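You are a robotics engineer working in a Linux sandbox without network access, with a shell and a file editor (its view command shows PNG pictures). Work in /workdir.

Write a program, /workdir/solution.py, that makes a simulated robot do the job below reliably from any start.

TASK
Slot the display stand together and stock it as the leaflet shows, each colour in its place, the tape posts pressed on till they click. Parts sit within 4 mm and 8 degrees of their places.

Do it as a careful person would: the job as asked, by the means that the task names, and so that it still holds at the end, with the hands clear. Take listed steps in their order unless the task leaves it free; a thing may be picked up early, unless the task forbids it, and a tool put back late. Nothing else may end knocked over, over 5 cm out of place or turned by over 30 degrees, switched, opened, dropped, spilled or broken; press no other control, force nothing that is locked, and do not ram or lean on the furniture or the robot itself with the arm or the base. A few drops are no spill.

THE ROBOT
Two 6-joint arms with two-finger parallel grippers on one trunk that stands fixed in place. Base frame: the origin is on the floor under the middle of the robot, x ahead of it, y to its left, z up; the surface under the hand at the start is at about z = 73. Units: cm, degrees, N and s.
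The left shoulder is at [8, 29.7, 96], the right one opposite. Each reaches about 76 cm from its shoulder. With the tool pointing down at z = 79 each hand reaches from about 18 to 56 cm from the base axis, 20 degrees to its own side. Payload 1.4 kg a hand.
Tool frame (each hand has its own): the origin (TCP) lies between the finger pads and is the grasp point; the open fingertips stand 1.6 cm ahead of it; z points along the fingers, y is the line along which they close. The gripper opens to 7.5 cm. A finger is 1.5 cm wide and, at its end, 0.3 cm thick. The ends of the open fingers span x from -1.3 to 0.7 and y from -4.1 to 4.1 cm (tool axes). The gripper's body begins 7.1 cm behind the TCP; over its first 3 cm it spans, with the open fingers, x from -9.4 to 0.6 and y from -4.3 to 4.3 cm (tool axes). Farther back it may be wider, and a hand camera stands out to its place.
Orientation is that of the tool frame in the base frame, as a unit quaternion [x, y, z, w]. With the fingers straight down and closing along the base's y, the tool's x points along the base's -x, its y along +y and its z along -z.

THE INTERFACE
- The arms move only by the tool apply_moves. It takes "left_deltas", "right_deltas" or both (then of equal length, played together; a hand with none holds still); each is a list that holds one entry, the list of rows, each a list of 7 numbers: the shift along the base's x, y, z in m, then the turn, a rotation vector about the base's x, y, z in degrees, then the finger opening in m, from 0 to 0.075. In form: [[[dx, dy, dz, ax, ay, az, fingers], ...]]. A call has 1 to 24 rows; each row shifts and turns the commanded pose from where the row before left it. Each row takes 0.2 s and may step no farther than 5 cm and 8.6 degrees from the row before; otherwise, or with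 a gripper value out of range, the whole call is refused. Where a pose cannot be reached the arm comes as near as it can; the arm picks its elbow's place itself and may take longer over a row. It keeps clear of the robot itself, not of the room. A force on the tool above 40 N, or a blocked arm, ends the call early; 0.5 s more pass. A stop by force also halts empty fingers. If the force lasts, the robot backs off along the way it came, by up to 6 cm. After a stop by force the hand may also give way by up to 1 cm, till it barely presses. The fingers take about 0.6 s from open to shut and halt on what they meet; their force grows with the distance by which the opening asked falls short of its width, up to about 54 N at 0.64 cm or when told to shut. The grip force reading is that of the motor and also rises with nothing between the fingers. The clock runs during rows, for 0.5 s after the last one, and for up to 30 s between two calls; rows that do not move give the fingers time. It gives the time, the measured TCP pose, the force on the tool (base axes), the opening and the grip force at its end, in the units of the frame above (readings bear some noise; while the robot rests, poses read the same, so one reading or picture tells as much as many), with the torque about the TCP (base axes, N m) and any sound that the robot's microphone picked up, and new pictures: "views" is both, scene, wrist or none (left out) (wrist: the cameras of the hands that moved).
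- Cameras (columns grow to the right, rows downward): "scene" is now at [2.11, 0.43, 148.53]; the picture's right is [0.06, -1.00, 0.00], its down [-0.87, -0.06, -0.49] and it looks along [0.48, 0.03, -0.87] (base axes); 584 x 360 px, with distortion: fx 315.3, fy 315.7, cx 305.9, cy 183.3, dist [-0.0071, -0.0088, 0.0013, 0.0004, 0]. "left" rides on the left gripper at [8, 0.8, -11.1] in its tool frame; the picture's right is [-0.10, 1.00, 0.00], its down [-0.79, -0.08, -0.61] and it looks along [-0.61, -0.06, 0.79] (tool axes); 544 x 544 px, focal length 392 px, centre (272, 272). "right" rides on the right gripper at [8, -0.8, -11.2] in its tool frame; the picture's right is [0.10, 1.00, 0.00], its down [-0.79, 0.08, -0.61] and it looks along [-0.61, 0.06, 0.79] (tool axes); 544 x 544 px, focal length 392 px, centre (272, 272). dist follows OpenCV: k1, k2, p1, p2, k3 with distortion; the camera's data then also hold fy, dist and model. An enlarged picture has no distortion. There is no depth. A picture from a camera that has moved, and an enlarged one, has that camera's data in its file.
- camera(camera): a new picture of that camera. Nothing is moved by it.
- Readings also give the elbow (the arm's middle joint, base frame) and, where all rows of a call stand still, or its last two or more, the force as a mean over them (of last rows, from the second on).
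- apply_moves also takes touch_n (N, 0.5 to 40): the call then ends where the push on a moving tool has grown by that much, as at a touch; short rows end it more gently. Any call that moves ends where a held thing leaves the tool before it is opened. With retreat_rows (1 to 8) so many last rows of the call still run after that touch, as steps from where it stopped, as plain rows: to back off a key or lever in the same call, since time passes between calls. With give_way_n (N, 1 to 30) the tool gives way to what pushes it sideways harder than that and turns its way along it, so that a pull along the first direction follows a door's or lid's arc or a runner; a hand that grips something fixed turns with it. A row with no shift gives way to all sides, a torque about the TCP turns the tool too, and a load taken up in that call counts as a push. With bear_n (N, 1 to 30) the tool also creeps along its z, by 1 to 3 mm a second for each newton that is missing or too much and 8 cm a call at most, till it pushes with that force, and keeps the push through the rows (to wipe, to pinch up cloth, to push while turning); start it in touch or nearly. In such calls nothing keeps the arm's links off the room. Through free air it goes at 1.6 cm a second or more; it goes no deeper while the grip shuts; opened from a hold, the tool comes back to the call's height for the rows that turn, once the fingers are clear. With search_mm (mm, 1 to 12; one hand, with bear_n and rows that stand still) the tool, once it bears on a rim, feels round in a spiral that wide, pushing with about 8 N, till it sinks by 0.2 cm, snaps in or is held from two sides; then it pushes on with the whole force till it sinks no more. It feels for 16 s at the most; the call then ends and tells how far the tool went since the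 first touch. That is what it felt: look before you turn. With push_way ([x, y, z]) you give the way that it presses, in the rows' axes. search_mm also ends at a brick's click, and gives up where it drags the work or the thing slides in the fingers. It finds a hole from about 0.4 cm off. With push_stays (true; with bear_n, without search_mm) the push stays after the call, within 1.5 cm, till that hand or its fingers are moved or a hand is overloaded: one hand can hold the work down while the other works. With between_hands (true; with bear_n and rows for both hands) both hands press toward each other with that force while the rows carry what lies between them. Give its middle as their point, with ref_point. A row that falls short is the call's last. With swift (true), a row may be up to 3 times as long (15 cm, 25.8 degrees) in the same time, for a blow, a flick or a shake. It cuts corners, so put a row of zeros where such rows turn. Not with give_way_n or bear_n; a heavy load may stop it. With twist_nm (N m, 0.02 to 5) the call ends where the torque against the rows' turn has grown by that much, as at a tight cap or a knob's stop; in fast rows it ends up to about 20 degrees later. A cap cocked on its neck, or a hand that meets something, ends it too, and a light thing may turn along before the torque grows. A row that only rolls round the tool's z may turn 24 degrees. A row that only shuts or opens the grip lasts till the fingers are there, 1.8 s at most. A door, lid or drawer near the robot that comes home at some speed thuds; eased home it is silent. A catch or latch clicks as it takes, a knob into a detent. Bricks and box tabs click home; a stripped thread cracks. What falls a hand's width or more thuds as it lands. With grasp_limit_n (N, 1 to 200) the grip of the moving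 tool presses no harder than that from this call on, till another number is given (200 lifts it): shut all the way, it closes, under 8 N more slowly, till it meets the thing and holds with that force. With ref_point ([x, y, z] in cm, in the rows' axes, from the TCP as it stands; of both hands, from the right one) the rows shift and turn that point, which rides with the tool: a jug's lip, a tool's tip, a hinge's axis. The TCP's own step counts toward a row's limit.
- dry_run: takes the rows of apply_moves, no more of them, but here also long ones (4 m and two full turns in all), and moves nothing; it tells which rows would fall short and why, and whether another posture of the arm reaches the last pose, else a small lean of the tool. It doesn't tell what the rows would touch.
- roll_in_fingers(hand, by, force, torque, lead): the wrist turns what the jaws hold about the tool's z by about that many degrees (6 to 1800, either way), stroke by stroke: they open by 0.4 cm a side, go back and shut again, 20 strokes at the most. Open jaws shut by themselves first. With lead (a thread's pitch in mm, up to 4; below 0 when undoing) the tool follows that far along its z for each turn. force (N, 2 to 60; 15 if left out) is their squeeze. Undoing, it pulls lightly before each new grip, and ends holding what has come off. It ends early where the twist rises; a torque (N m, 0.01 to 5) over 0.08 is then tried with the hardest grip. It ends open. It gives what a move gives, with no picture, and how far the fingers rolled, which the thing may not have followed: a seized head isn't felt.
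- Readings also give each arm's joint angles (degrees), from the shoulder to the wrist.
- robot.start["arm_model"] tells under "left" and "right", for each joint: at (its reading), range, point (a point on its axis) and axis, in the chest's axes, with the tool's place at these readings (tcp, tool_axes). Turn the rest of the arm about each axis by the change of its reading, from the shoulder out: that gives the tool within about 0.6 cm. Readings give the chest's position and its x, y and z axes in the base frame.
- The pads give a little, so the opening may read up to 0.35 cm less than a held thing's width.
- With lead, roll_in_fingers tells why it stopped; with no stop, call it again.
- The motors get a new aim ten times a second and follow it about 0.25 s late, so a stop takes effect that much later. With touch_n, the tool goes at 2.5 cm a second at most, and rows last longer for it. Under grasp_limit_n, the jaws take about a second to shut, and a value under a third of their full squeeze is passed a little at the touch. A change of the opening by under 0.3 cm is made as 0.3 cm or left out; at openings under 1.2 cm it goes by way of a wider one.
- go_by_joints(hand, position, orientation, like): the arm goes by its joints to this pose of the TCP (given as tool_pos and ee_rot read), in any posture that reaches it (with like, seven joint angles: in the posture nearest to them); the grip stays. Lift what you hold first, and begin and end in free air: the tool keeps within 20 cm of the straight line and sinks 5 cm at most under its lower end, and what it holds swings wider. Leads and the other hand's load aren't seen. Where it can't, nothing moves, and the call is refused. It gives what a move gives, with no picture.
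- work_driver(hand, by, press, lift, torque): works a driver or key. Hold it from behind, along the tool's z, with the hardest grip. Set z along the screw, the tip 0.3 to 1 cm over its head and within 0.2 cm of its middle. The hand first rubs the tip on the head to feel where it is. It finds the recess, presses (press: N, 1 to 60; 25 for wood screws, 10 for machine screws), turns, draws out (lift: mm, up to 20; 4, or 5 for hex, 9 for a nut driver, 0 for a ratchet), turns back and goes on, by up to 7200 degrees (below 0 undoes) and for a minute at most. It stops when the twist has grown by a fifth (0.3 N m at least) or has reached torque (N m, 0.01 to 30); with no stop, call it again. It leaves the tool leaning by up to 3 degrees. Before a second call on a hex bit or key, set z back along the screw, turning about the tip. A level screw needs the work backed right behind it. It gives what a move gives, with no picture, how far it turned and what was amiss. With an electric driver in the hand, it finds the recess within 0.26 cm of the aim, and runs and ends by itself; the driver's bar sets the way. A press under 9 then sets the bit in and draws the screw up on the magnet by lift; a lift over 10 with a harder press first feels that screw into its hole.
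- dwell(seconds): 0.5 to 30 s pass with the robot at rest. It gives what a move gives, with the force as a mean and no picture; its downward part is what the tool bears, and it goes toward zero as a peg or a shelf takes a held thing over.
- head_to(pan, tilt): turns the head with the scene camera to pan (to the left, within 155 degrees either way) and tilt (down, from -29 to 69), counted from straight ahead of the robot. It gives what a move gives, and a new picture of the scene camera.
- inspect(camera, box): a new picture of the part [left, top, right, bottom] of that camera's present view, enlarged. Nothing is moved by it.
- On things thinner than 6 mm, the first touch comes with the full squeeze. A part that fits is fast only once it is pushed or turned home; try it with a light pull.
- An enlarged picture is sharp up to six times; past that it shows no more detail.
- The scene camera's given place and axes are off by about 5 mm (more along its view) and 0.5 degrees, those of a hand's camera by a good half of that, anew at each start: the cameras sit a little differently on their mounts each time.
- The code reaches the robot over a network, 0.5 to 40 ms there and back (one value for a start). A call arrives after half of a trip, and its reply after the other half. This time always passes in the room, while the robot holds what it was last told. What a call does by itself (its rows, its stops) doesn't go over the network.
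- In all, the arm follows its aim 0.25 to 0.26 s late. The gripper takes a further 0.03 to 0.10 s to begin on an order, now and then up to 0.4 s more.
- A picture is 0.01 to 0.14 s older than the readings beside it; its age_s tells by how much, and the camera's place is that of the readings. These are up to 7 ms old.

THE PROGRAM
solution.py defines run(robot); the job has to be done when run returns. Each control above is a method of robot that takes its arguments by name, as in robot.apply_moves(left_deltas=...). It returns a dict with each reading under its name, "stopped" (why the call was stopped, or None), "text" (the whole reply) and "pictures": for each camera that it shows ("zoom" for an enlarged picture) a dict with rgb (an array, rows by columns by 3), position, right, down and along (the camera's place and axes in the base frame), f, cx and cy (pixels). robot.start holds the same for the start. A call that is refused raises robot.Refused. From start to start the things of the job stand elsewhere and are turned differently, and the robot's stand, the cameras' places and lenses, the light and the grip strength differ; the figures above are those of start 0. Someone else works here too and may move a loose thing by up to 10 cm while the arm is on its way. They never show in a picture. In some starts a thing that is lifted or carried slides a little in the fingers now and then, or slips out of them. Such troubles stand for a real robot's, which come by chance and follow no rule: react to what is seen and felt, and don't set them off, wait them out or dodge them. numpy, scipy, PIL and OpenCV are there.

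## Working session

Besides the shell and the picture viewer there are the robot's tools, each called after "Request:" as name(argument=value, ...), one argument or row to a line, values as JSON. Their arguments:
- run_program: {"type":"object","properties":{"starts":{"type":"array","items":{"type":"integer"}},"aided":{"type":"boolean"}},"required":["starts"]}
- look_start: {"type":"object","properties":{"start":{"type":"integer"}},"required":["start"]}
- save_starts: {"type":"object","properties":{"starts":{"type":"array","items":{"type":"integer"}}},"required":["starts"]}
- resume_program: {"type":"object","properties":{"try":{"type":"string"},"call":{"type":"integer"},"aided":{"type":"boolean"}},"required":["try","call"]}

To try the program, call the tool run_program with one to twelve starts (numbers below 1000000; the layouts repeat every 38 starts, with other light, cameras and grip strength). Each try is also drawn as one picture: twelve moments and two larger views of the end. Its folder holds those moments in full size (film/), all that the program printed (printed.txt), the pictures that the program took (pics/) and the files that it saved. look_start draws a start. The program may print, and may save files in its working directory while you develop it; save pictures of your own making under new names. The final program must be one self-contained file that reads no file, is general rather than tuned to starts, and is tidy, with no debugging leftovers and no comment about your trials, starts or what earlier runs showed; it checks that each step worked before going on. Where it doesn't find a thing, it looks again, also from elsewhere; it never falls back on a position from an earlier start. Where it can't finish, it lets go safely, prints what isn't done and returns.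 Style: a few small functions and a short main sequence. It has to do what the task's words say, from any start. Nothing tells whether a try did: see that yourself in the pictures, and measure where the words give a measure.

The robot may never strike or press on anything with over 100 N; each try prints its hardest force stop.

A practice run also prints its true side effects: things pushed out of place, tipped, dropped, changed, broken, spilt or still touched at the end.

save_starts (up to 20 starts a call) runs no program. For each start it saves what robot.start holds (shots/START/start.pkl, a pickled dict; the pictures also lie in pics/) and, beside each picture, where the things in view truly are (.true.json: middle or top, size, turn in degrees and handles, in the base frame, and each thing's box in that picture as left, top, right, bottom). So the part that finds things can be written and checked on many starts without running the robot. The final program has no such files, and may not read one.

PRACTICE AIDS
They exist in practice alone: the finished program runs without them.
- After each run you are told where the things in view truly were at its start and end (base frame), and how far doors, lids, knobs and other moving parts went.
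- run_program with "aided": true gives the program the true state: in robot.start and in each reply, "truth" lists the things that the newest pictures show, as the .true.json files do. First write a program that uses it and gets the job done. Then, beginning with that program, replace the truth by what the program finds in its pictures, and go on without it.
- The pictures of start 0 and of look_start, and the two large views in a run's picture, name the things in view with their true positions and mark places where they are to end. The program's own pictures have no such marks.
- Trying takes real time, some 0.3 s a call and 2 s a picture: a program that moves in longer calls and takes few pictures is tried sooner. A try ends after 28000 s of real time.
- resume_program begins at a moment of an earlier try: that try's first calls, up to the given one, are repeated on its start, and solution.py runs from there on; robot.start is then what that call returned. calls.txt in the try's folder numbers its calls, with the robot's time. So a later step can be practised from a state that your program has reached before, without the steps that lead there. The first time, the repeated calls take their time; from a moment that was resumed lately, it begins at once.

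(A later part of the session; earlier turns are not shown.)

```bash
cd /workdir && cat src/a_geom.py src/c_fit.py src/d_kin.py
```

```text
import itertools

import cv2
import numpy as np
from scipy.spatial.transform import Rotation

cv2.setNumThreads(1)
X, Y, Z = np.eye(3)
RNG = np.random.default_rng(0)


# ---------------------------------------------------------------- poses

def rot(axis, degrees):
    return Rotation.from_rotvec(np.asarray(axis, float) * degrees, degrees=True).as_matrix()


def pose(p=(0, 0, 0), R=np.eye(3)):
    T = np.eye(4)
    T[:3, :3], T[:3, 3] = R, p
    return T


def inv(T):
    return pose(-T[:3, :3].T @ T[:3, 3], T[:3, :3].T)


def apply(T, points):
    return np.asarray(points, float) @ T[:3, :3].T + T[:3, 3]


def unit(v):
    return v / np.maximum(np.linalg.norm(v, axis=-1, keepdims=True), 1e-9)


def shifted(T, shift):
    return pose(T[:3, 3] + shift, T[:3, :3])


def twist(step, pivot):
    """The motion that shifts pivot by step[:3] (cm) and turns about it by step[3:] (degrees)."""
    R = rot(step[3:], 1)
    return pose(pivot + step[:3] - R @ pivot, R)


def gap(A, B):
    """Shift and turn, in base axes, that lead from pose A to pose B."""
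    return np.r_[B[:3, 3] - A[:3, 3], Rotation.from_matrix(B[:3, :3] @ A[:3, :3].T).as_rotvec(degrees=True)]


def yaw_of(T):
    return np.degrees(np.arctan2(T[1, 0], T[0, 0]))


def tilt_of(T):
    return np.degrees(np.arccos(np.clip(T[2, 2], -1, 1)))


def wrap(angle, period=360):
    return (angle + period / 2) % period - period / 2
# ---------------------------------------------------------------- shapes and their edges

class Shape:
    """Points along a part's edges, with the two faces that meet there, and the solids that fill it."""

    def __init__(self, colour, spacing):
        self.tint, self.colour, self.spacing = colour, unit(np.array(colour, float)), spacing
        self.rows, self.boxes, self.rounds = np.zeros((0, 4, 3)), [], []

    def edge(self, a, b, face1, face2):
        length = np.linalg.norm(b - a)
        count = max(1, round(length / self.spacing * (1.5 if length < 4 else 1)))
        for share in (np.arange(count) + 0.5) / count:
            self.rows = np.r_[self.rows, [[a + share * (b - a), unit(b - a), face1, face2]]]

    def rim(self, corners, face, hole=False):
        """The border of a flat face, or of a hole in it; the corners run anticlockwise about face."""
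        corners = np.array(corners, float)
        for a, b in zip(corners, np.roll(corners, -1, 0)):
            self.edge(a, b, face, unit(np.cross(b - a, face)) * (-1 if hole else 1))

    def plate(self, corners, across):
        """A flat outline, anticlockwise about across, drawn out by that vector."""
        corners, face = np.array(corners, float), unit(across)
        self.rim(corners + across, face)
        self.rim(corners[::-1], -face)
        for a, b, c in zip(np.roll(corners, 1, 0), corners, np.roll(corners, -1, 0)):
            if np.cross(b - a, c - b) @ face > 0.7 * np.linalg.norm(b - a) * np.linalg.norm(c - b):
                self.edge(b, b + across, unit(np.cross(b - a, face)), unit(np.cross(c - b, face)))

    def block(self, half_x, half_y, low, high):
        self.plate(square(0, 0, half_x, half_y, low), Z * (high - low))
        self.boxes.append([(-half_x, -half_y, low), (half_x, half_y, high)])

    def circle(self, x, y, z, radius, face, hole=False):
        for angle in np.linspace(0, 360, max(12, round(11 * radius / self.spacing)), endpoint=False):
            out = rot(Z, angle) @ X
            self.rows = np.r_[self.rows, [[[x, y, z] + radius * out, np.cross(Z, out), face, -out if hole else out]]]

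    def cylinder(self, x, y, radius, low, high):
        self.circle(x, y, high, radius, Z)
        self.circle(x, y, low, radius, -Z)
        self.rounds.append((x, y, radius, low, high))

    def seen_from(self, eye):
        """Edge points turned to the eye: place, direction, the way into the part, and whether both sides show it."""
        point, along, face1, face2 = self.rows.transpose(1, 0, 2)
        ray = unit(eye - point)
        shows1, shows2 = (face1 * ray).sum(1), (face2 * ray).sum(1)
        rows = np.c_[point, along, np.where((shows1 > shows2)[:, None], -face2, -face1),
                     np.minimum(shows1, shows2) > 0, face1 + face2][np.maximum(shows1, shows2) > 0.06]
        for x, y, radius, low, high in self.rounds:
            to = eye[:2] - [x, y]
            spread = np.degrees(np.arccos(min(1, radius / np.linalg.norm(to))))
            for out in (rot(Z, s * spread) @ unit(np.r_[to, 0]) for s in (-1, 1)):
                for z in np.linspace(low + 0.15, high - 0.15, round(2 * (high - low) / self.spacing) + 1):
                    rows = np.r_[rows, [np.r_[[x, y, z] + radius * out, Z, -out, 0, out]]]
        return rows

    def hides(self, eye, points):
        ray, hidden = points - eye, np.zeros(len(points), bool)
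        ray = np.where(abs(ray) < 1e-9, 1e-9, ray)
        for low, high in self.boxes:
            a, b = (low - eye) / ray, (high - eye) / ray
            hidden |= np.minimum(a, b).max(1).clip(0) < np.maximum(a, b).min(1).clip(max=1)
        for x, y, radius, low, high in self.rounds:
            off, flat = eye[:2] - [x, y], (ray[:, :2] ** 2).sum(1)
            mid = -(ray[:, :2] @ off) / flat
            half = np.sqrt(np.maximum(mid ** 2 - (off @ off - radius ** 2) / flat, 0))
            a, b = (low - eye[2]) / ray[:, 2], (high - eye[2]) / ray[:, 2]
            hidden |= np.maximum(mid - half, np.minimum(a, b)).clip(0) < np.minimum(mid + half, np.maximum(a, b)).clip(max=1)
        return hidden


def square(x, y, half_x, half_y, z):
    return [(x - half_x, y - half_y, z), (x + half_x, y - half_y, z), (x + half_x, y + half_y, z), (x - half_x, y + half_y, z)]


# ---------------------------------------------------------------- pictures and fitting

class View:
    """A picture with its camera: T holds the camera's right, down and along axes and its place."""

    def __init__(self, picture, gain=1.0):
        self.f, self.centre = picture["f"], np.array([picture["cx"], picture["cy"]]) - 0.5
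        self.rgb = (picture["rgb"] * gain).astype(np.float32)
        if "dist" in picture:
            lens = np.array([[self.f, 0, self.centre[0]], [0, picture["fy"], self.centre[1]], [0, 0, 1]])
            plain = np.array([[self.f, 0, self.centre[0]], [0, self.f, self.centre[1]], [0, 0, 1]])
            self.rgb = cv2.undistort(self.rgb, lens, picture["dist"], None, plain)
        axes = np.array([picture[k] for k in ("right", "down", "along")]).T
        self.T = pose(picture["position"], Rotation.from_matrix(axes).as_matrix())
        self.smooth = cv2.GaussianBlur(self.rgb, (0, 0), 0.8)
        self.free = np.zeros(self.rgb.shape[:2], np.uint8)
        self.free[3:-3, 3:-3] = 1

    def pixels(self, points):
        local = apply(inv(self.T), points)
        return self.centre + self.f * local[..., :2] / np.maximum(local[..., 2:], 0.5)

    def on_level(self, pixel, z):
        """The point at height z that shows at this pixel."""
        ray = self.T[:3, :3] @ np.r_[(np.asarray(pixel) - self.centre) / self.f, 1]
        return self.T[:3, 3] + ray * (z - self.T[2, 3]) / ray[2]

    def sample(self, image, pixels):
        pixels = pixels.astype(np.float32)
        return cv2.remap(image, pixels[..., 0], pixels[..., 1], cv2.INTER_LINEAR)

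    def cover(self, points, margin):
        """Leave out the part of the picture that a convex solid with these corners hides."""
        hull = cv2.convexHull(self.pixels(points).clip(-4000, 4000).astype(np.int32))
        cv2.fillConvexPoly(self.free, hull, 0)
        cv2.polylines(self.free, [hull], True, 0, 2 * margin)


def visible_edges(view, bodies, others):
    """The bodies' edge points that should show in the view, in base axes, with their colours."""
    eye, found = view.T[:3, 3], []
    for shape, T in bodies:
        rows = shape.seen_from(apply(inv(T), eye))
        R = T[:3, :3].T
        found.append(np.c_[apply(T, rows[:, :3]), rows[:, 3:6] @ R, rows[:, 6:9] @ R, rows[:, 9],
                           rows[:, 10:] @ R, np.tile(shape.colour, (len(rows), 1))])
    rows = np.concatenate(found)
    rows = rows[apply(inv(view.T), rows[:, :3])[:, 2] > 3]
    if len(rows):
        rows = rows[view.sample(view.free, view.pixels(rows[None, :, :3]))[0] > 0]
    for shape, T in list(bodies) + list(others):
        rows = rows[~shape.hides(apply(inv(T), eye), apply(inv(T), rows[:, :3] + 0.06 * rows[:, 10:13]))]
    return rows


def edge_search(view, rows, pivot, reach):
    """Looks across each expected edge. Gives how a twist moves it, and the edges found: worth and offset."""
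    point, steps = rows[:, :3], np.arange(-reach - 3, reach + 4)
    at = view.pixels(point)
    along = unit(view.pixels(point + 0.01 * rows[:, 3:6]) - at)
    across = along[:, ::-1] * [1, -1]
    across *= np.where(((view.pixels(point + 0.01 * rows[:, 6:9]) - at) * across).sum(1) < 0, -1, 1)[:, None]
    push = np.stack([((view.pixels(point + 0.01 * axis) - at) * across).sum(1) * 100 for axis in (X, Y, Z)], 1)
    slope = np.c_[push, np.radians(np.cross(point - pivot, push))]
    line = at[:, None] + steps[:, None] * across[:, None]
    left, mid, right = (view.sample(view.smooth, line + s * along[:, None]) for s in (-1.5, 0, 1.5))
    colour = (left + mid + right) / 3
    change = np.linalg.norm(colour[:, 2:] - colour[:, :-2], axis=2)
    before, peak, after = change[:, 1:-3], change[:, 2:-2], change[:, 3:-1]
    askew = np.linalg.norm(left - right, axis=2)[:, 3:-3] / 1.5
    contrast = peak / (np.linalg.norm(colour[:, 3:-3], axis=2) + 40)
    worth = ((peak > before) & (peak >= after)) * contrast ** 2 / (contrast ** 2 + 0.05 ** 2)
    worth *= np.exp(-(askew / (0.55 * peak + 1e-6)) ** 2) * (peak > 4)
    alike = np.exp(-(1 - (unit(colour) * rows[:, None, 13:16]).sum(2)) / 0.018)
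    worth *= 0.2 + 0.8 * alike[:, 6:] * np.where(rows[:, 9:10] > 0, np.sqrt(alike[:, :-6]), 1)
    worth *= view.sample(view.free, line[:, 3:-3])
    offset = steps[3:-3] + 0.5 * (before - after) / np.minimum(before - 2 * peak + after, -1e-6)
    return slope, worth.astype(np.float32), np.where(worth > 0, offset, 0).astype(np.float32)


def settle(slope, worth, offset, guesses, widths, start):
    """Draws each guess to the edges near it, with a narrowing window. Gives guesses, scores and information."""
    reach, index = worth.shape[1] // 2, np.arange(len(slope))
    share = min(1, 60 / len(slope))
    for width in widths:
        kernel = np.exp(-0.5 * (np.arange(-int(3 * width), int(3 * width) + 1) / width) ** 2)[None].astype(np.float32)
        mass, moment = (cv2.filter2D(a, -1, kernel, borderType=cv2.BORDER_CONSTANT) for a in (worth, worth * offset))
        for _ in range(3):
            column = np.rint(guesses @ slope.T + reach).astype(int).clip(0, 2 * reach)
            near = mass[index, column].clip(0)
            weight = near / (near + 0.3) * share / (0.4 * width) ** 2
            facts = np.einsum("hn,ni,nj->hij", weight, slope, slope, optimize=True) + np.eye(slope.shape[1])
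            pull = (weight * moment[index, column] / (near + 1e-6)) @ slope - start
            guesses = np.linalg.solve(facts, pull[..., None])[..., 0]
    return guesses, near.clip(max=1).sum(1) * share - 0.35 * ((guesses + start) ** 2).sum(1), facts


def best_guess(slope, worth, offset, start):
    """Tries many poses within the doubt and keeps the one that meets the most edges."""
    reach = worth.shape[1] // 2
    width = max(2.0, reach / 12)
    spread = cv2.GaussianBlur(worth, (6 * int(width) + 1, 1), width).clip(max=0.4 / width)
    guesses = RNG.normal(size=(2500, slope.shape[1])) * RNG.uniform(0.3, 1.4, (2500, 1)) - start
    some = RNG.permutation(len(slope))[:300]
    column = np.rint(guesses @ slope[some].T + reach).astype(int).clip(0, 2 * reach)
    guesses = np.r_[guesses[np.argsort(-spread[some, column].sum(1))[:50]], [0 * start]]
    guesses, scores, _ = settle(slope, worth, offset, guesses, np.geomspace(1.3 * width, 1.3, 4), start)
    return guesses[scores.argmax()]


class Fit:
    """The motion, within doubt (6 x n, a twist about pivot for each sigma), that lays the bodies on the pictures."""

    def __init__(self, views, bodies, pivot, doubt, others=()):
        state, self.motion = np.zeros(doubt.shape[1]), np.eye(4)
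        self.match, self.count, self.spread = 0.0, 0, doubt @ doubt.T
        for stage in range(5):
            moved = [(shape, self.motion @ T) for shape, T in bodies]
            seen = [(view, visible_edges(view, moved, others)) for view in views]
            seen = [(view, rows) for view, rows in seen if len(rows) > 3]
            if sum(len(rows) for _, rows in seen) < 12:
                return
            centre = apply(self.motion, pivot)
            if stage == 0:
                slope = np.concatenate([edge_search(view, rows, centre, 1)[0] for view, rows in seen]) @ doubt
                wide = int(np.clip(3 * np.percentile(np.linalg.norm(slope, axis=1), 85), 10, 110))
            reach = (wide, max(10, wide // 2), 10, 6, 6)[stage]
            slope, worth, offset = map(np.concatenate, zip(*(edge_search(view, rows, centre, reach) for view, rows in seen)))
            slope = slope @ doubt
            if stage < 2:
                state = state + best_guess(slope, worth, offset, state)
            else:
                step, _, facts = settle(slope, worth, offset, 0 * state[None], (2.0, 1.2) if stage == 2 else (1.0,), state)
                state = state + step[0]
            self.motion = twist(doubt @ state, pivot)
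        self.hits = (worth * (abs(offset - (slope @ step[0])[:, None]) < 1.3)).max(1)
        self.match, self.count = float((self.hits > 0.25).mean()), len(self.hits)
        self.spread, self.state = doubt @ np.linalg.inv(facts[0]) @ doubt.T, state


def doubt(shift, turn):
    """Independent doubts about a pose: cm along and degrees about the base axes."""
    sigma = np.r_[np.ones(3) * shift, np.ones(3) * turn]
    return np.diag(sigma)[:, sigma > 0]
# ---------------------------------------------------------------- the arm's kinematics

LOWEST = np.array([-148, -88, 2, -88, 2, -118.0])
HIGHEST = np.array([173, 118, 175, 88, 178, 118.0])
STIFFNESS = np.array([80, 80, 80, 10, 10, 10.0])  # N m per radian
WRIST_TO_TCP = np.array([4.4, 0, 16.63])


def turn(index, degrees):
    """The rotation about base axis number index."""
    c, s, R = np.cos(np.radians(degrees)), np.sin(np.radians(degrees)), np.eye(3)
    a, b = (index + 1) % 3, (index + 2) % 3
    R[a, a], R[a, b], R[b, a], R[b, b] = c, -s, s, c
    return R


def chain(side, q):
    """Tool pose, and a point on and the axis of each joint. side is 1 for the left arm, -1 for the right."""
    p, R, points, axes = np.array([6, 30.0 * side, 96]), np.eye(3), [], []
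    links = ((2, 0, 0), (0, 0, 26.4), (-6, 0, 24.5), (0, 0, 7.4), (0, 0, 0), (0, 0, 0))
    for angle, index, sign, link in zip(q, (2, 1, 1, 1, 0, 1), (-side, 1, 1, 1, -side, 1), links):
        points.append(p)
        axes.append(sign * R[:, index])
        R = R @ turn(index, sign * angle)
        p = p + R @ link
    R = R @ turn(0, 90 * side)
    return pose(p + R @ WRIST_TO_TCP, R), np.array(points), np.array(axes)


def jacobian(side, q):
    """Shift (cm) and turn (degrees) of the tool for a degree of each joint."""
    T, points, axes = chain(side, q)
    return np.c_[np.radians(np.cross(axes, T[:3, 3] - points)), axes].T


def joints_for(side, T):
    """Joint angles for a tool pose, and the degrees to spare to the nearest limit (below 0: out of reach)."""
    wrist = apply(T, -WRIST_TO_TCP) - [6, 30 * side, 96]
    yaw = np.degrees(np.arctan2(wrist[1], wrist[0]))
    M = turn(2, -yaw) @ T[:3, :3] @ turn(0, -90 * side)
    pitch = np.arctan2(-side * M[0, 1], -side * M[2, 1]) % (2 * np.pi)
    out, up = np.hypot(*wrist[:2]) - 2 - 7.4 * np.sin(pitch), wrist[2] - 7.4 * np.cos(pitch)
    upper, fore = 26.4, np.hypot(6, 24.5)
    stretch = (out ** 2 + up ** 2 - upper ** 2 - fore ** 2) / (2 * upper * fore)
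    bend = np.arccos(np.clip(stretch, -1, 1))
    shoulder = np.arctan2(out, up) - np.arctan2(fore * np.sin(bend), upper + fore * np.cos(bend))
    elbow = bend + np.arctan2(6, 24.5)
    q = np.r_[-side * yaw, np.degrees([shoulder, elbow, pitch - shoulder - elbow, np.arccos(np.clip(M[1, 1], -1, 1)),
                                       np.arctan2(-side * M[1, 0], side * M[1, 2])])]
    return q, min((q - LOWEST).min(), (HIGHEST - q).min(), np.degrees(bend) - 22 - 100 * max(0, stretch - 1))


def pointing(azimuth, lean):
    """Fingers down, then leant outward by lean toward azimuth; they close along a level line."""
    return turn(2, azimuth) @ turn(1, -lean) @ np.diag([-1.0, 1, -1])
```

```bash
cd /workdir && cat src/d_parts.py src/e_survey.py
```

```text
# ---------------------------------------------------------------- the kit (cm; each part's origin is the middle of its underside)

TABLE = 73.0
MAT = np.array([90, 120, 95.0])  # all colours are given for a light in which the table's mat shows like this
WOOD = (188, 152, 92)
TABS = (-6.55, -1.25, 4.05)


def base_shape():
    shape = Shape(WOOD, 0.7)
    shape.block(10, 12, 0, 1.8)
    for y in (-9.5, 9.5):
        shape.rim(square(0, y, 7.04, 0.34, 1.8), Z, hole=True)
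    return shape


def side_shape():
    shape = Shape(WOOD, 0.6)
    outline = [(-9.05, 1.4), (-7, 1.4), (-7, 0), (7, 0), (7, 1.4), (9.05, 1.4), (9.05, 19.9), (8.25, 19.9),
               (8.25, 17.9), (7.55, 17.9), (7.55, 19.9), (6.85, 19.9), (6.85, 10.9)]
    shape.boxes = [[(-7, -0.3, 0), (7, 0.3, 1.4)], [(6.85, -0.3, 1.4), (9.05, 0.3, 19.9)]]
    for x, z in zip(TABS[::-1], (10.9, 7.4, 3.9)):
        outline += [(x + 1, z), (x + 1, z + 0.8), (x + 0.8, z + 1), (x - 0.8, z + 1), (x - 1, z + 0.8), (x - 1, z),
                    (x - 2.5, z)] + [(x - 2.5, z - 3.5)] * (z > 4)
        shape.boxes += [[(x - 2.5, -0.3, 1.4), (6.85, 0.3, z)], [(x - 0.9, -0.3, z), (x + 0.9, 0.3, z + 1)]]
    shape.plate([(x, 0.3, z) for x, z in outline], -0.6 * Y)
    return shape


def header_shape(colour):
    shape = Shape(colour, 0.6)
    half = [(9.15, 0), (9.15, 1.8), (9.85, 1.8), (9.85, 0), (11.5, 0), (11.5, 4.8), (11.27, 5.37), (10.7, 5.6)]
    shape.plate([(x, 0.3, z) for x, z in half + [(-x, z) for x, z in half[::-1]]], -0.6 * Y)
    shape.boxes = [[(-11.5, -0.3, 1.8), (11.5, 0.3, 5.6)], [(-9.15, -0.3, 0), (9.15, 0.3, 1.8)],
                   [(9.85, -0.3, 0), (11.5, 0.3, 1.8)], [(-11.5, -0.3, 0), (-9.85, 0.3, 1.8)]]
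    return shape


def shelf_shape(colour, squares=(), pockets=(), pegs=()):
    shape = Shape(colour, 0.5)
    shape.block(11.5, 2.5, 0, 1)
    for x in (-9.5, 9.5):
        shape.rim(square(x, 0, 0.34, 1.05, 1), Z, hole=True)
    for x in squares:
        shape.rim(square(x, 0, 1.56, 1.56, 1), Z, hole=True)
    for x in pockets:
        shape.circle(x, 0, 1, 1.46, Z, hole=True)
    for x in pegs:
        shape.cylinder(x, 0, 0.3, 1, 2)
    return shape


def round_shape(colour, radius, height, bore=0):
    shape = Shape(colour, 0.35)
    shape.cylinder(0, 0, radius, 0, height)
    if bore:
        shape.circle(0, 0, height, bore, Z, hole=True)
    return shape


def block_shape(colour, half_x, half_y, height):
    shape = Shape(colour, 0.35 if half_x < 2 else 1.0)
    shape.block(half_x, half_y, 0, height)
    return shape


class Part:
    """A piece of the kit: T is where it is, seat where it belongs on the base, period the turn that leaves it alike."""

    def __init__(self, name, shape, period, seat=(0, 0, 0), seat_yaw=0):
        self.name, self.kind, self.shape, self.period = name, name.split()[-1], shape, period
        self.seat, self.T, self.seated = pose(seat, rot(Z, seat_yaw)), None, False
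        self.weight = {"side": 0.9, "shelf": 0.6, "header": 0.45}.get(self.kind, 0.1)
        self.low, self.high = shape.rows[:, 0].min(0), shape.rows[:, 0].max(0)

    def body(self):
        return self.shape, self.T

    def middle(self):
        return apply(self.T, (self.low + self.high) / 2)


def make_kit():
    """The parts in the order of the leaflet's steps."""
    thirds, quarters = (5.6, 0, -5.6), (6.6, 2.2, -2.2, -6.6)
    kit = [Part("base", base_shape(), 180)]
    kit += [Part(name + " side", side_shape(), 360, (0, y, 0.4)) for name, y in (("right", -9.5), ("left", 9.5))]
    kit += [Part("white shelf", shelf_shape((218, 226, 198), squares=thirds), 180, (TABS[0], 0, 4.3), 90),
            Part("pink shelf", shelf_shape((212, 131, 144), pockets=quarters), 180, (TABS[1], 0, 7.8), 90),
            Part("yellow shelf", shelf_shape((212, 187, 48), pegs=thirds), 180, (TABS[2], 0, 11.3), 90)]
    for name, y in zip(("left", "middle", "right"), thirds):
        kit.append(Part(name + " post", round_shape(WOOD, 1.35, 2.6), 0, (TABS[2], y, 12.3)))
    for (name, colour), y in zip({"teal": (58, 143, 126), "pink": (200, 128, 138), "purple": (108, 78, 140)}.items(), thirds):
        kit.append(Part(name + " roll", round_shape(colour, 2.1, 1.5, bore=1.4), 0, (TABS[2], y, 12.3)))
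    for (name, colour), y in zip({"red": (194, 72, 60), "gold": (208, 181, 74), "green": (82, 153, 78),
                                  "blue": (62, 108, 165)}.items(), quarters):
        kit.append(Part(name + " jar", round_shape(colour, 1.37, 3.8), 0, (TABS[1], y, 8.2)))
    for (name, colour), y in zip({"orange": (195, 125, 42), "black": (44, 48, 43), "teal": (52, 138, 120)}.items(), thirds):
        kit.append(Part(name + " stamp", block_shape(colour, 1.5, 1.5, 2.4), 90, (TABS[0], y, 4.7)))
    return kit + [Part("header", header_shape((108, 70, 138)), 360, (7.9, 0, 16.5), -90)]
# ---------------------------------------------------------------- finding things on the table

CELL = 0.25
GRID = np.stack(np.meshgrid(np.arange(12, 90, CELL), np.arange(-64, 54, CELL), indexing="ij"), -1)


def likeness(rgb, colour, light=0.5):
    off = np.log(rgb.clip(0) + 12) - np.log(np.array(colour) + 12.0)
    mean = off.mean(-1, keepdims=True)
    return np.exp(-((off - mean) ** 2).sum(-1) / 0.04 - (mean[..., 0] / light) ** 2)


def from_above(views, z):
    """The views laid out on the level z as a map over GRID; black where nothing shows."""
    points = np.dstack([GRID, np.full(GRID.shape[:2], z)])
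    total, weight = 0, 1e-6
    for view in views:
        pixels = view.pixels(points)
        shows = view.sample(view.free, pixels)[..., None].astype(np.float32)
        total, weight = total + shows * view.sample(view.smooth, pixels), weight + shows
    return total / weight


def mat_gain(rgb):
    """What brings a picture that shows the mat to the usual light."""
    red, green, blue = rgb.reshape(-1, 3).T + 1.0
    mat = (green > 1.06 * red) & (green > 1.04 * blue) & (green < 1.7 * red) & (green > 35)
    return MAT / np.median(rgb.reshape(-1, 3)[mat], 0) if mat.mean() > 0.01 else np.ones(3)


def footprint(part, yaw, margin):
    reach = int((np.hypot(*part.high[:2]) + 1.5) / CELL)
    offsets = np.stack(np.meshgrid(*[np.arange(-reach, reach + 1) * CELL] * 2, indexing="ij"), -1) @ rot(Z, yaw)[:2, :2]
    if part.period == 0:
        radius = np.linalg.norm(offsets, axis=2)
        return ((radius < part.high[0] + margin) & (radius >= (part.kind == "roll") * (1.6 - margin))).astype(np.float32)
    return (abs(offsets) < part.high[:2] + margin).all(2).astype(np.float32)


def likely_poses(views, part, level, allowed, count):
    """Places where a patch of the part's colour and size stands out."""
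    alike = likeness(from_above(views, level + part.high[2] * (1 if part.kind != "header" else 0.8)), part.shape.tint)
    yaws = {0: [0], 90: [0, 22, 45, 67]}.get(part.period, np.arange(-40, 41, 4))
    scores = []
    for yaw in yaws:
        inside = footprint(part, yaw, 0)
        around = footprint(part, yaw, 1.4) - footprint(part, yaw, 0.5)
        scores.append(cv2.filter2D(alike.astype(np.float32), -1, inside / inside.sum() - 0.8 * around / around.sum()))
    best, found = np.max(scores, 0) * allowed, []
    while len(found) < count and best.max() > 0.06:
        cell = np.unravel_index(best.argmax(), best.shape)
        found.append((best[cell], pose(np.r_[GRID[cell], level], rot(Z, yaws[np.argmax([s[cell] for s in scores])]))))
        best[np.linalg.norm(GRID - GRID[cell], axis=2) < 2.5] = 0
    return found


def resting_doubt(part, shift, turn):
    return doubt([shift, shift, 0], [0, 0, turn if part.period else 0])


def find(views, part, others, allowed=1.0):
    """The part's pose on the table or in the rack, or None."""
    level, results = TABLE + 0.6 * (part.kind == "header"), []
    free = np.ones(GRID.shape[:2]) * allowed
    for other in others:
        local = apply(inv(other.T), np.dstack([GRID, np.full(GRID.shape[:2], other.T[2, 3])]))
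        free[(abs(local[..., :2]) < other.high[:2] + 0.3).all(2)] = 0
    for score, T in likely_poses(views, part, level, free, 4):
        if not results or score > 0.4 * results[0][0]:
            fit = Fit(views, [(part.shape, T)], T[:3, 3], resting_doubt(part, 0.5, 9 if part.period == 90 else 2),
                      [other.body() for other in others])
            results.append((score, fit.match, fit.motion @ T))
    score, match, T = max(results, key=lambda r: r[0] + 1.5 * r[1], default=(0, 0, None))
    return T if match > 0.5 else None
```

```bash
cd /workdir && cat src/f_arm.py src/g_room.py
```

```text
# ---------------------------------------------------------------- one arm, its hand and its camera

FINGER_END = np.array([-0.2, 0, 1.6])
PLAY = np.diag([0.13, 0.13, 0.13, 0.3, 0.3, 0.3]) ** 2  # what the learnt offsets leave unexplained


class Trouble(Exception):
    """A step went otherwise than planned and has to be begun again."""


def corners(low, high):
    return np.array([(x, y, z) for x in (low[0], high[0]) for y in (low[1], high[1]) for z in (low[2], high[2])], float)


def hand_hulls(width):
    """Convex pieces of the gripper, in tool axes."""
    cuts = [corners((back, 0, z), (0.6, thick, z)) for back, thick, z in
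            ((-0.95, 0.33, 1.62), (-3.3, 0.8, -1.2), (-6.3, 2.7, -4.4), (-9.4, 2.7, -7))]
    fingers = [(np.r_[a, b] + Y * width / 2) * [1, s, 1] for a, b in zip(cuts, cuts[1:]) for s in (-1, 1)]
    return fingers + [corners((-9.4, -6, -9), (0.7, 6, -6.6))]


class Arm:
    """Steers by joint angles, since friction and give act joint by joint, and learns how far the readings are off."""

    def __init__(self, robot, side):
        self.robot, self.side, self.name = robot, side, "left" if side > 0 else "right"
        self.lag = np.array([[-0.45, -1.7, -0.8, -0.7, -0.8, -0.6], [0.4, 1.6, 0.5, 0.7, 0.8, 0.6]])
        self.offsets, self.local = np.zeros(15), np.eye(4)
        self.unsure = np.diag([0.7, 0.7, 0.7, 1.2, 1.2, 1.2, 0.2, 0.2, 0.2, 0.5, 0.5, 0.5, 0.6, 0.6, 0.3]) ** 2
        self.opening, self.gain, self.held, self.hold = 7.5, 1.0, None, None
        self.read(robot.start)
        self.aim, self.synced = self.q, False
        self.mount = inv(chain(side, self.q)[0]) @ View(robot.start["pictures"][self.name]).T

    def read(self, reply):
        """Joins the joint readings with the finer reading of the tool's pose."""
        q = np.delete(reply[self.name + "_joint angles"], 2)
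        T = pose(reply[self.name + "_tool_pos"], Rotation.from_quat(reply[self.name + "_ee_rot"]).as_matrix())
        weight = np.array([60, 60, 60, 14, 14, 14.0])
        J = jacobian(self.side, q) * weight[:, None]
        self.q = q + np.linalg.solve(J.T @ J + 200 * np.eye(6), J.T @ (gap(chain(self.side, q)[0], T) * weight))
        self.width = reply[self.name + "_grip_width"]

    def effect(self, q):
        """How the offsets (of the joints, the tool and the shoulder) move the tool."""
        return np.c_[jacobian(self.side, q), np.kron(np.eye(2), chain(self.side, q)[0][:3, :3]), np.eye(6)[:, :3]]

    def hand(self, q=None):
        """Where the tool truly is, as far as is known."""
        q = self.q if q is None else q
        T = chain(self.side, q)[0]
        return twist(self.effect(q) @ self.offsets, T[:3, 3]) @ T @ self.local

    def joints(self, T):
        q, spare = joints_for(self.side, T)
        for _ in range(2):
            q, spare = joints_for(self.side, T @ inv(self.hand(q)) @ chain(self.side, q)[0])
        if spare < -12:
            raise Trouble("out of reach")
        return q.clip(LOWEST, HIGHEST)

    def bend(self, q, force):
        """How far the command must lead the joints to bring this force (N) to bear at the tool."""
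        load = Z * (self.held.weight if self.held else 0)
        return np.degrees(np.degrees(jacobian(self.side, q)[:3].T) @ (force + load) / 100 / STIFFNESS)

    def aims(self, path, force=0 * Z):
        """Commands that lead along a path of joint angles, ahead of it by the joints' friction."""
        path = np.r_[[self.q], path]
        ways = np.r_[path[1:2] - path[:1], np.diff(path, axis=0)] * (len(path) - 1)
        lags = np.where(ways > 0.1, self.lag[1], np.where(ways < -0.1, self.lag[0], self.lag.mean(0)))
        aims = path + lags + [self.bend(q, force) for q in path]
        return np.r_[aims, aims[-1:]]

    def rows(self, aims):
        poses = [chain(self.side, q)[0] for q in np.r_[[self.aim], aims]]
        self.aim = aims[-1]
        return [[*(gap(A, B) * [0.01, 0.01, 0.01, 1, 1, 1]), self.opening / 100] for A, B in zip(poses, poses[1:])]

    def play(self, aims, **options):
        """Sends joint commands, with as many rows between them as the limits of a row ask for."""
        dense = []
        for a, b in zip(np.r_[[self.aim], aims], aims):
            step = gap(chain(self.side, a)[0], chain(self.side, b)[0])
            count = int(max(np.linalg.norm(step[:3]) / 4, np.linalg.norm(step[3:]) / 7.5)) + 1
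            dense += list(np.linspace(a, b, count + 1)[1:])
        for first in range(0, len(dense), 24):
            reply = self.robot.apply_moves(**{self.name + "_deltas": [self.rows(dense[first:first + 24])]}, **options)
            self.after(reply)
        return reply

    def after(self, reply):
        self.read(reply)
        if reply["stopped"]:
            self.aim, self.synced = self.q, False
            raise Trouble(reply["stopped"])

    def follow(self, path, force=0 * Z, learn=True):
        start, goal = self.q, path[-1]
        way = goal - (path[-2] if len(path) > 1 else start)
        reply = self.play(self.aims(path, force))
        for j in np.nonzero(learn & (abs(way) * len(path) > 0.1))[0]:
            ahead = self.aim[j] - self.q[j] - self.bend(self.q, force)[j] - self.lag[int(way[j] > 0), j]
            moved = (self.q[j] - start[j]) * np.sign(way[j]) > 0.25
            self.lag[int(way[j] > 0), j] += np.clip(0.6 * ahead, -0.7, 0.7) if moved else 0.1 * np.sign(way[j])
        return reply

    def line(self, T, step):
        start = self.hand()
        way = gap(start, T)
        count = int(max(np.linalg.norm(way[:3]) / step, np.linalg.norm(way[3:]) / (3 * step))) + 1
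        return np.array([self.joints(twist(way * (k + 1) / count, start[:3, 3]) @ start) for k in range(count)])

    def go(self, T, step=0.8, force=0 * Z, learn=True):
        """Moves the tool straight to T, by step (cm) in each row."""
        return self.follow(self.line(T, step), force, learn)

    def jump(self, T):
        self.read(self.robot.go_by_joints(hand=self.name, position=T[:3, 3],
                                          orientation=Rotation.from_matrix(T[:3, :3]).as_quat()))
        self.aim, self.synced = joints_for(self.side, T)[0], True

    def grip(self, opening, **options):
        self.opening = opening
        self.play(np.array([self.aim] * 3), **options)

    def home(self):
        return pose([14, 52 * self.side, 100], pointing(70 * self.side, 0))

    def view(self, focus=None):
        """A picture of the hand camera with the gripper masked; enlarged round the points of focus."""
        T = self.hand()
        if focus is None:
            view = View(self.robot.camera(camera=self.name)["pictures"][self.name], self.gain)
        else:
            view = View(self.robot.inspect(camera=self.name, box=self.box_round(focus))["pictures"]["zoom"], self.gain)
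        view.T = T @ self.mount
        for hull in hand_hulls(self.width + 0.15 * bool(self.held)):
            view.cover(apply(T, hull), int(view.f / 130))
        return view

    def box_round(self, points):
        local = apply(inv(self.hand() @ self.mount), points)
        pixels = (272 + 392 * local[:, :2] / local[:, 2:].clip(2)).clip(0, 544)
        half = np.clip(np.ptp(pixels, axis=0).max() / 2 + 32, 60, 272)
        middle = ((pixels.min(0) + pixels.max(0)) / 2).clip(half, 544 - half)
        return [int(v) for v in (*(middle - half), *(middle + half))]

    def sight(self, views, bodies, others=(), slack=0.0):
        """Tells from things whose places are known, to within slack (cm), where the hand truly is."""
        T, A = self.hand(), self.effect(self.q)
        spread = A @ self.unsure @ A.T + PLAY + np.diag([slack, slack, 0, 0, 0, 2 * slack]) ** 2
        fit = Fit(views, bodies, T[:3, 3], 1.3 * np.linalg.cholesky(spread), others)
        if fit.match < 0.45:
            return False
        true, self.local = inv(fit.motion) @ T, np.eye(4)
        gain = self.unsure @ A.T @ np.linalg.inv(spread + fit.spread)
        self.offsets = self.offsets + gain @ gap(self.hand(), true)
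        self.unsure = self.unsure - gain @ A @ self.unsure + 0.02 ** 2 * np.eye(15)
        self.local = inv(self.hand()) @ true
        for view in views:
            view.T = true @ self.mount
        return True

    def find_fingertips(self):
        """Sets the camera's place on the hand right by the open fingertips. Needs a plain background."""
        tips = np.array([(0.5, s * (self.width / 2 + 0.2), 1.55) for s in (-1, 1)])
        view, rays = self.view(apply(self.hand(), tips)), []
        view.T = self.mount
        for tip in tips:
            pixels = view.pixels(tip) + np.dstack(np.meshgrid(*[np.arange(-25, 25, 0.25) * view.f / 392] * 2))
            light = view.sample(view.rgb.max(2), pixels)
            dark = np.percentile(light[-40:], 8)
            finger = (light < dark + 0.4 * (np.median(light[:40]) - dark)).astype(np.uint8)
            labels = cv2.connectedComponents(cv2.morphologyEx(finger, cv2.MORPH_OPEN, np.ones((5, 5))))[1]
            row, column = np.nonzero(labels == np.bincount(labels[-1], labels[-1] > 0).argmax())
            end = pixels[row, column][row <= row.min() + 8].mean(0)
            rays.append(self.mount[:3, :3] @ unit(np.r_[(end - view.centre) / view.f, 1]))
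        reach, miss = np.linalg.lstsq(np.c_[-rays[0], rays[1]], tips[1] - tips[0], rcond=None)[:2]
        place = tips.mean(0) - (reach[:, None] * rays).mean(0)
        if miss[0] > 0.12 ** 2 or np.linalg.norm(place - self.mount[:3, 3]) > 1.1:
            return False
        self.mount = pose(place, self.mount[:3, :3])
        return True
# ---------------------------------------------------------------- keeping clear

FINGER_BALLS = np.array([(0.4, 1.45, 0.15), (-0.8, 1.45, 0.15), (0.3, 0.1, 0.26), (-0.8, 0.1, 0.26), (-1.9, 0.1, 0.26),
                         (0.15, -1.3, 0.4), (-1.4, -1.3, 0.4), (-2.9, -1.3, 0.4), (-0.3, -2.8, 0.8), (-2, -2.8, 0.8),
                         (-3.8, -2.8, 0.8), (-0.8, -4.8, 1.3), (-3, -4.8, 1.3), (-5.4, -5, 1.3), (-8, -6.2, 1.3)])
BODY_BALLS = np.array([(x, y, -8.3, 2.0) for x in (-1.4, -4.4, -7.4) for y in (-2.6, 0, 2.6)]
                      + [(-4.4, 0, -12, 3.5), (-4.4, 0, -16.6, 3.8), (1.5, 0, -12.3, 1.5), (4.5, 0, -12.3, 1.3),
                         (8.3, 0, -12.2, 2.2)])


def arm_balls(side, q, width):
    """Balls (x, y, z, radius) that fill the forearm and the hand."""
    T, joints, _ = chain(side, q)
    x, z, radius = FINGER_BALLS.T
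    hand = np.concatenate([np.c_[x, s * (width / 2 + radius), z, radius] for s in (-1, 1)] + [BODY_BALLS])
    links = np.r_[np.linspace(joints[2], joints[3], 5), joints[4:5]]
    return np.r_[np.c_[apply(T, hand[:, :3]), hand[:, 3]], np.c_[links, np.full(len(links), 4.5)]]


class Room:
    """Distances to the given bodies and to the clutter, a list of (map of distances over GRID, height)."""

    def __init__(self, bodies, clutter):
        solids = [(inv(T), np.array(box[0]), np.array(box[1]), False) for shape, T in bodies for box in shape.boxes]
        solids += [(inv(T), np.array([x - r, y - r, low]), np.array([x + r, y + r, high]), True)
                   for shape, T in bodies for x, y, r, low, high in shape.rounds]
        into, low, high, self.round = map(np.array, zip(*solids))
        self.turn, self.shift, self.half = into[:, :3, :3], into[:, :3, 3] - (low + high) / 2, (high - low) / 2
        self.clutter = clutter

    def distances(self, points):
        local = points @ self.turn.transpose(0, 2, 1) + self.shift[:, None]
        out = abs(local) - self.half[:, None]
        out[self.round, :, :2] = 0.707 * (np.linalg.norm(local[self.round, :, :2], axis=2) - self.half[self.round, :1])[..., None]
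        nearest = (np.linalg.norm(out.clip(0), axis=2) + out.max(2).clip(max=0)).min(0)
        cell = tuple(np.rint((points[:, :2] - GRID[0, 0]) / CELL).astype(int).clip(0, np.array(GRID.shape[:2]) - 1).T)
        for distance, top in self.clutter:
            nearest = np.minimum(nearest, np.hypot(distance[cell], (points[:, 2] - top).clip(0)))
        return nearest

    def clearance(self, side, q, width, carried=None):
        """The least gap between the room and the arm with the points (tool axes) that it carries."""
        balls = arm_balls(side, q, width)
        over_table = (balls[:, 2] - balls[:, 3])[balls[:, 3] > 0.5].min() - TABLE
        if carried is not None:
            balls = np.r_[balls, np.c_[apply(chain(side, q)[0], carried), np.zeros(len(carried))]]
        return min(over_table, (self.distances(balls[:, :3]) - balls[:, 3]).min())


def leg(side, a, b, step):
    """Joint angles on the way from a to b, about step (cm) apart."""
    count = int(max(np.linalg.norm(jacobian(side, (a + b) / 2)[:3] @ (b - a)), 0.4 * abs(b - a).max()) / step) + 1
    return np.linspace(a, b, count + 1)[1:]


def ways_out(side, q):
    """The posture itself, and postures above it and drawn back toward the shoulder."""
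    T = chain(side, q)[0]
    back = unit(np.r_[[6, 30 * side] - T[:2, 3], 0])
    found = [joints_for(side, shifted(T, up * Z + pull * back)) for up, pull in
             ((4, 0), (8, 0), (13, 0), (3, 7), (8, 7), (14, 7), (3, 15), (9, 15), (15, 15))]
    return [q] + [q for q, spare in found if spare > 0]


def route(arm, goal, room):
    """The corners of a short way, in joint angles, that keeps clear of the room."""
    carried = apply(arm.hold, arm.held.shape.rows[::3, 0]) if arm.held else None
    ends = [(chain(arm.side, q)[0][:3, 3], room.clearance(arm.side, q, arm.width, carried)) for q in (arm.q, goal)]
    known = {}

    def shortfall(a, b):
        if (key := (*a, *b)) not in known:
            known[key] = 0.0
            for q in leg(arm.side, a, b, 2.0):
                T = chain(arm.side, q)[0]
                wanted = min(3.0, *(free + 0.25 * np.linalg.norm(T[:3, 3] - p) for p, free in ends))
                low = 0 if carried is None else TABLE + 1 - apply(T, carried)[:, 2].min()
                known[key] = max(known[key], low, wanted - room.clearance(arm.side, q, arm.width, carried))
        return known[key]

    def length(way):
        return sum(len(leg(arm.side, a, b, 1.0)) + 3 for a, b in zip(way, way[1:]) if a is not b)

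    best, least = None, np.inf
    goals = ways_out(arm.side, goal)
    for way in sorted(([arm.q, a, b, goal] for a in ways_out(arm.side, arm.q) for b in goals), key=length):
        short = max(shortfall(way[0], way[1]), shortfall(way[3], way[2]))
        short = max(short, shortfall(way[1], way[2])) if short < least else short
        if short < least:
            best, least = way, short - 0.1
        if least < 0.1:
            break
    return [b for a, b in zip(best, best[1:]) if a is not b], least
```

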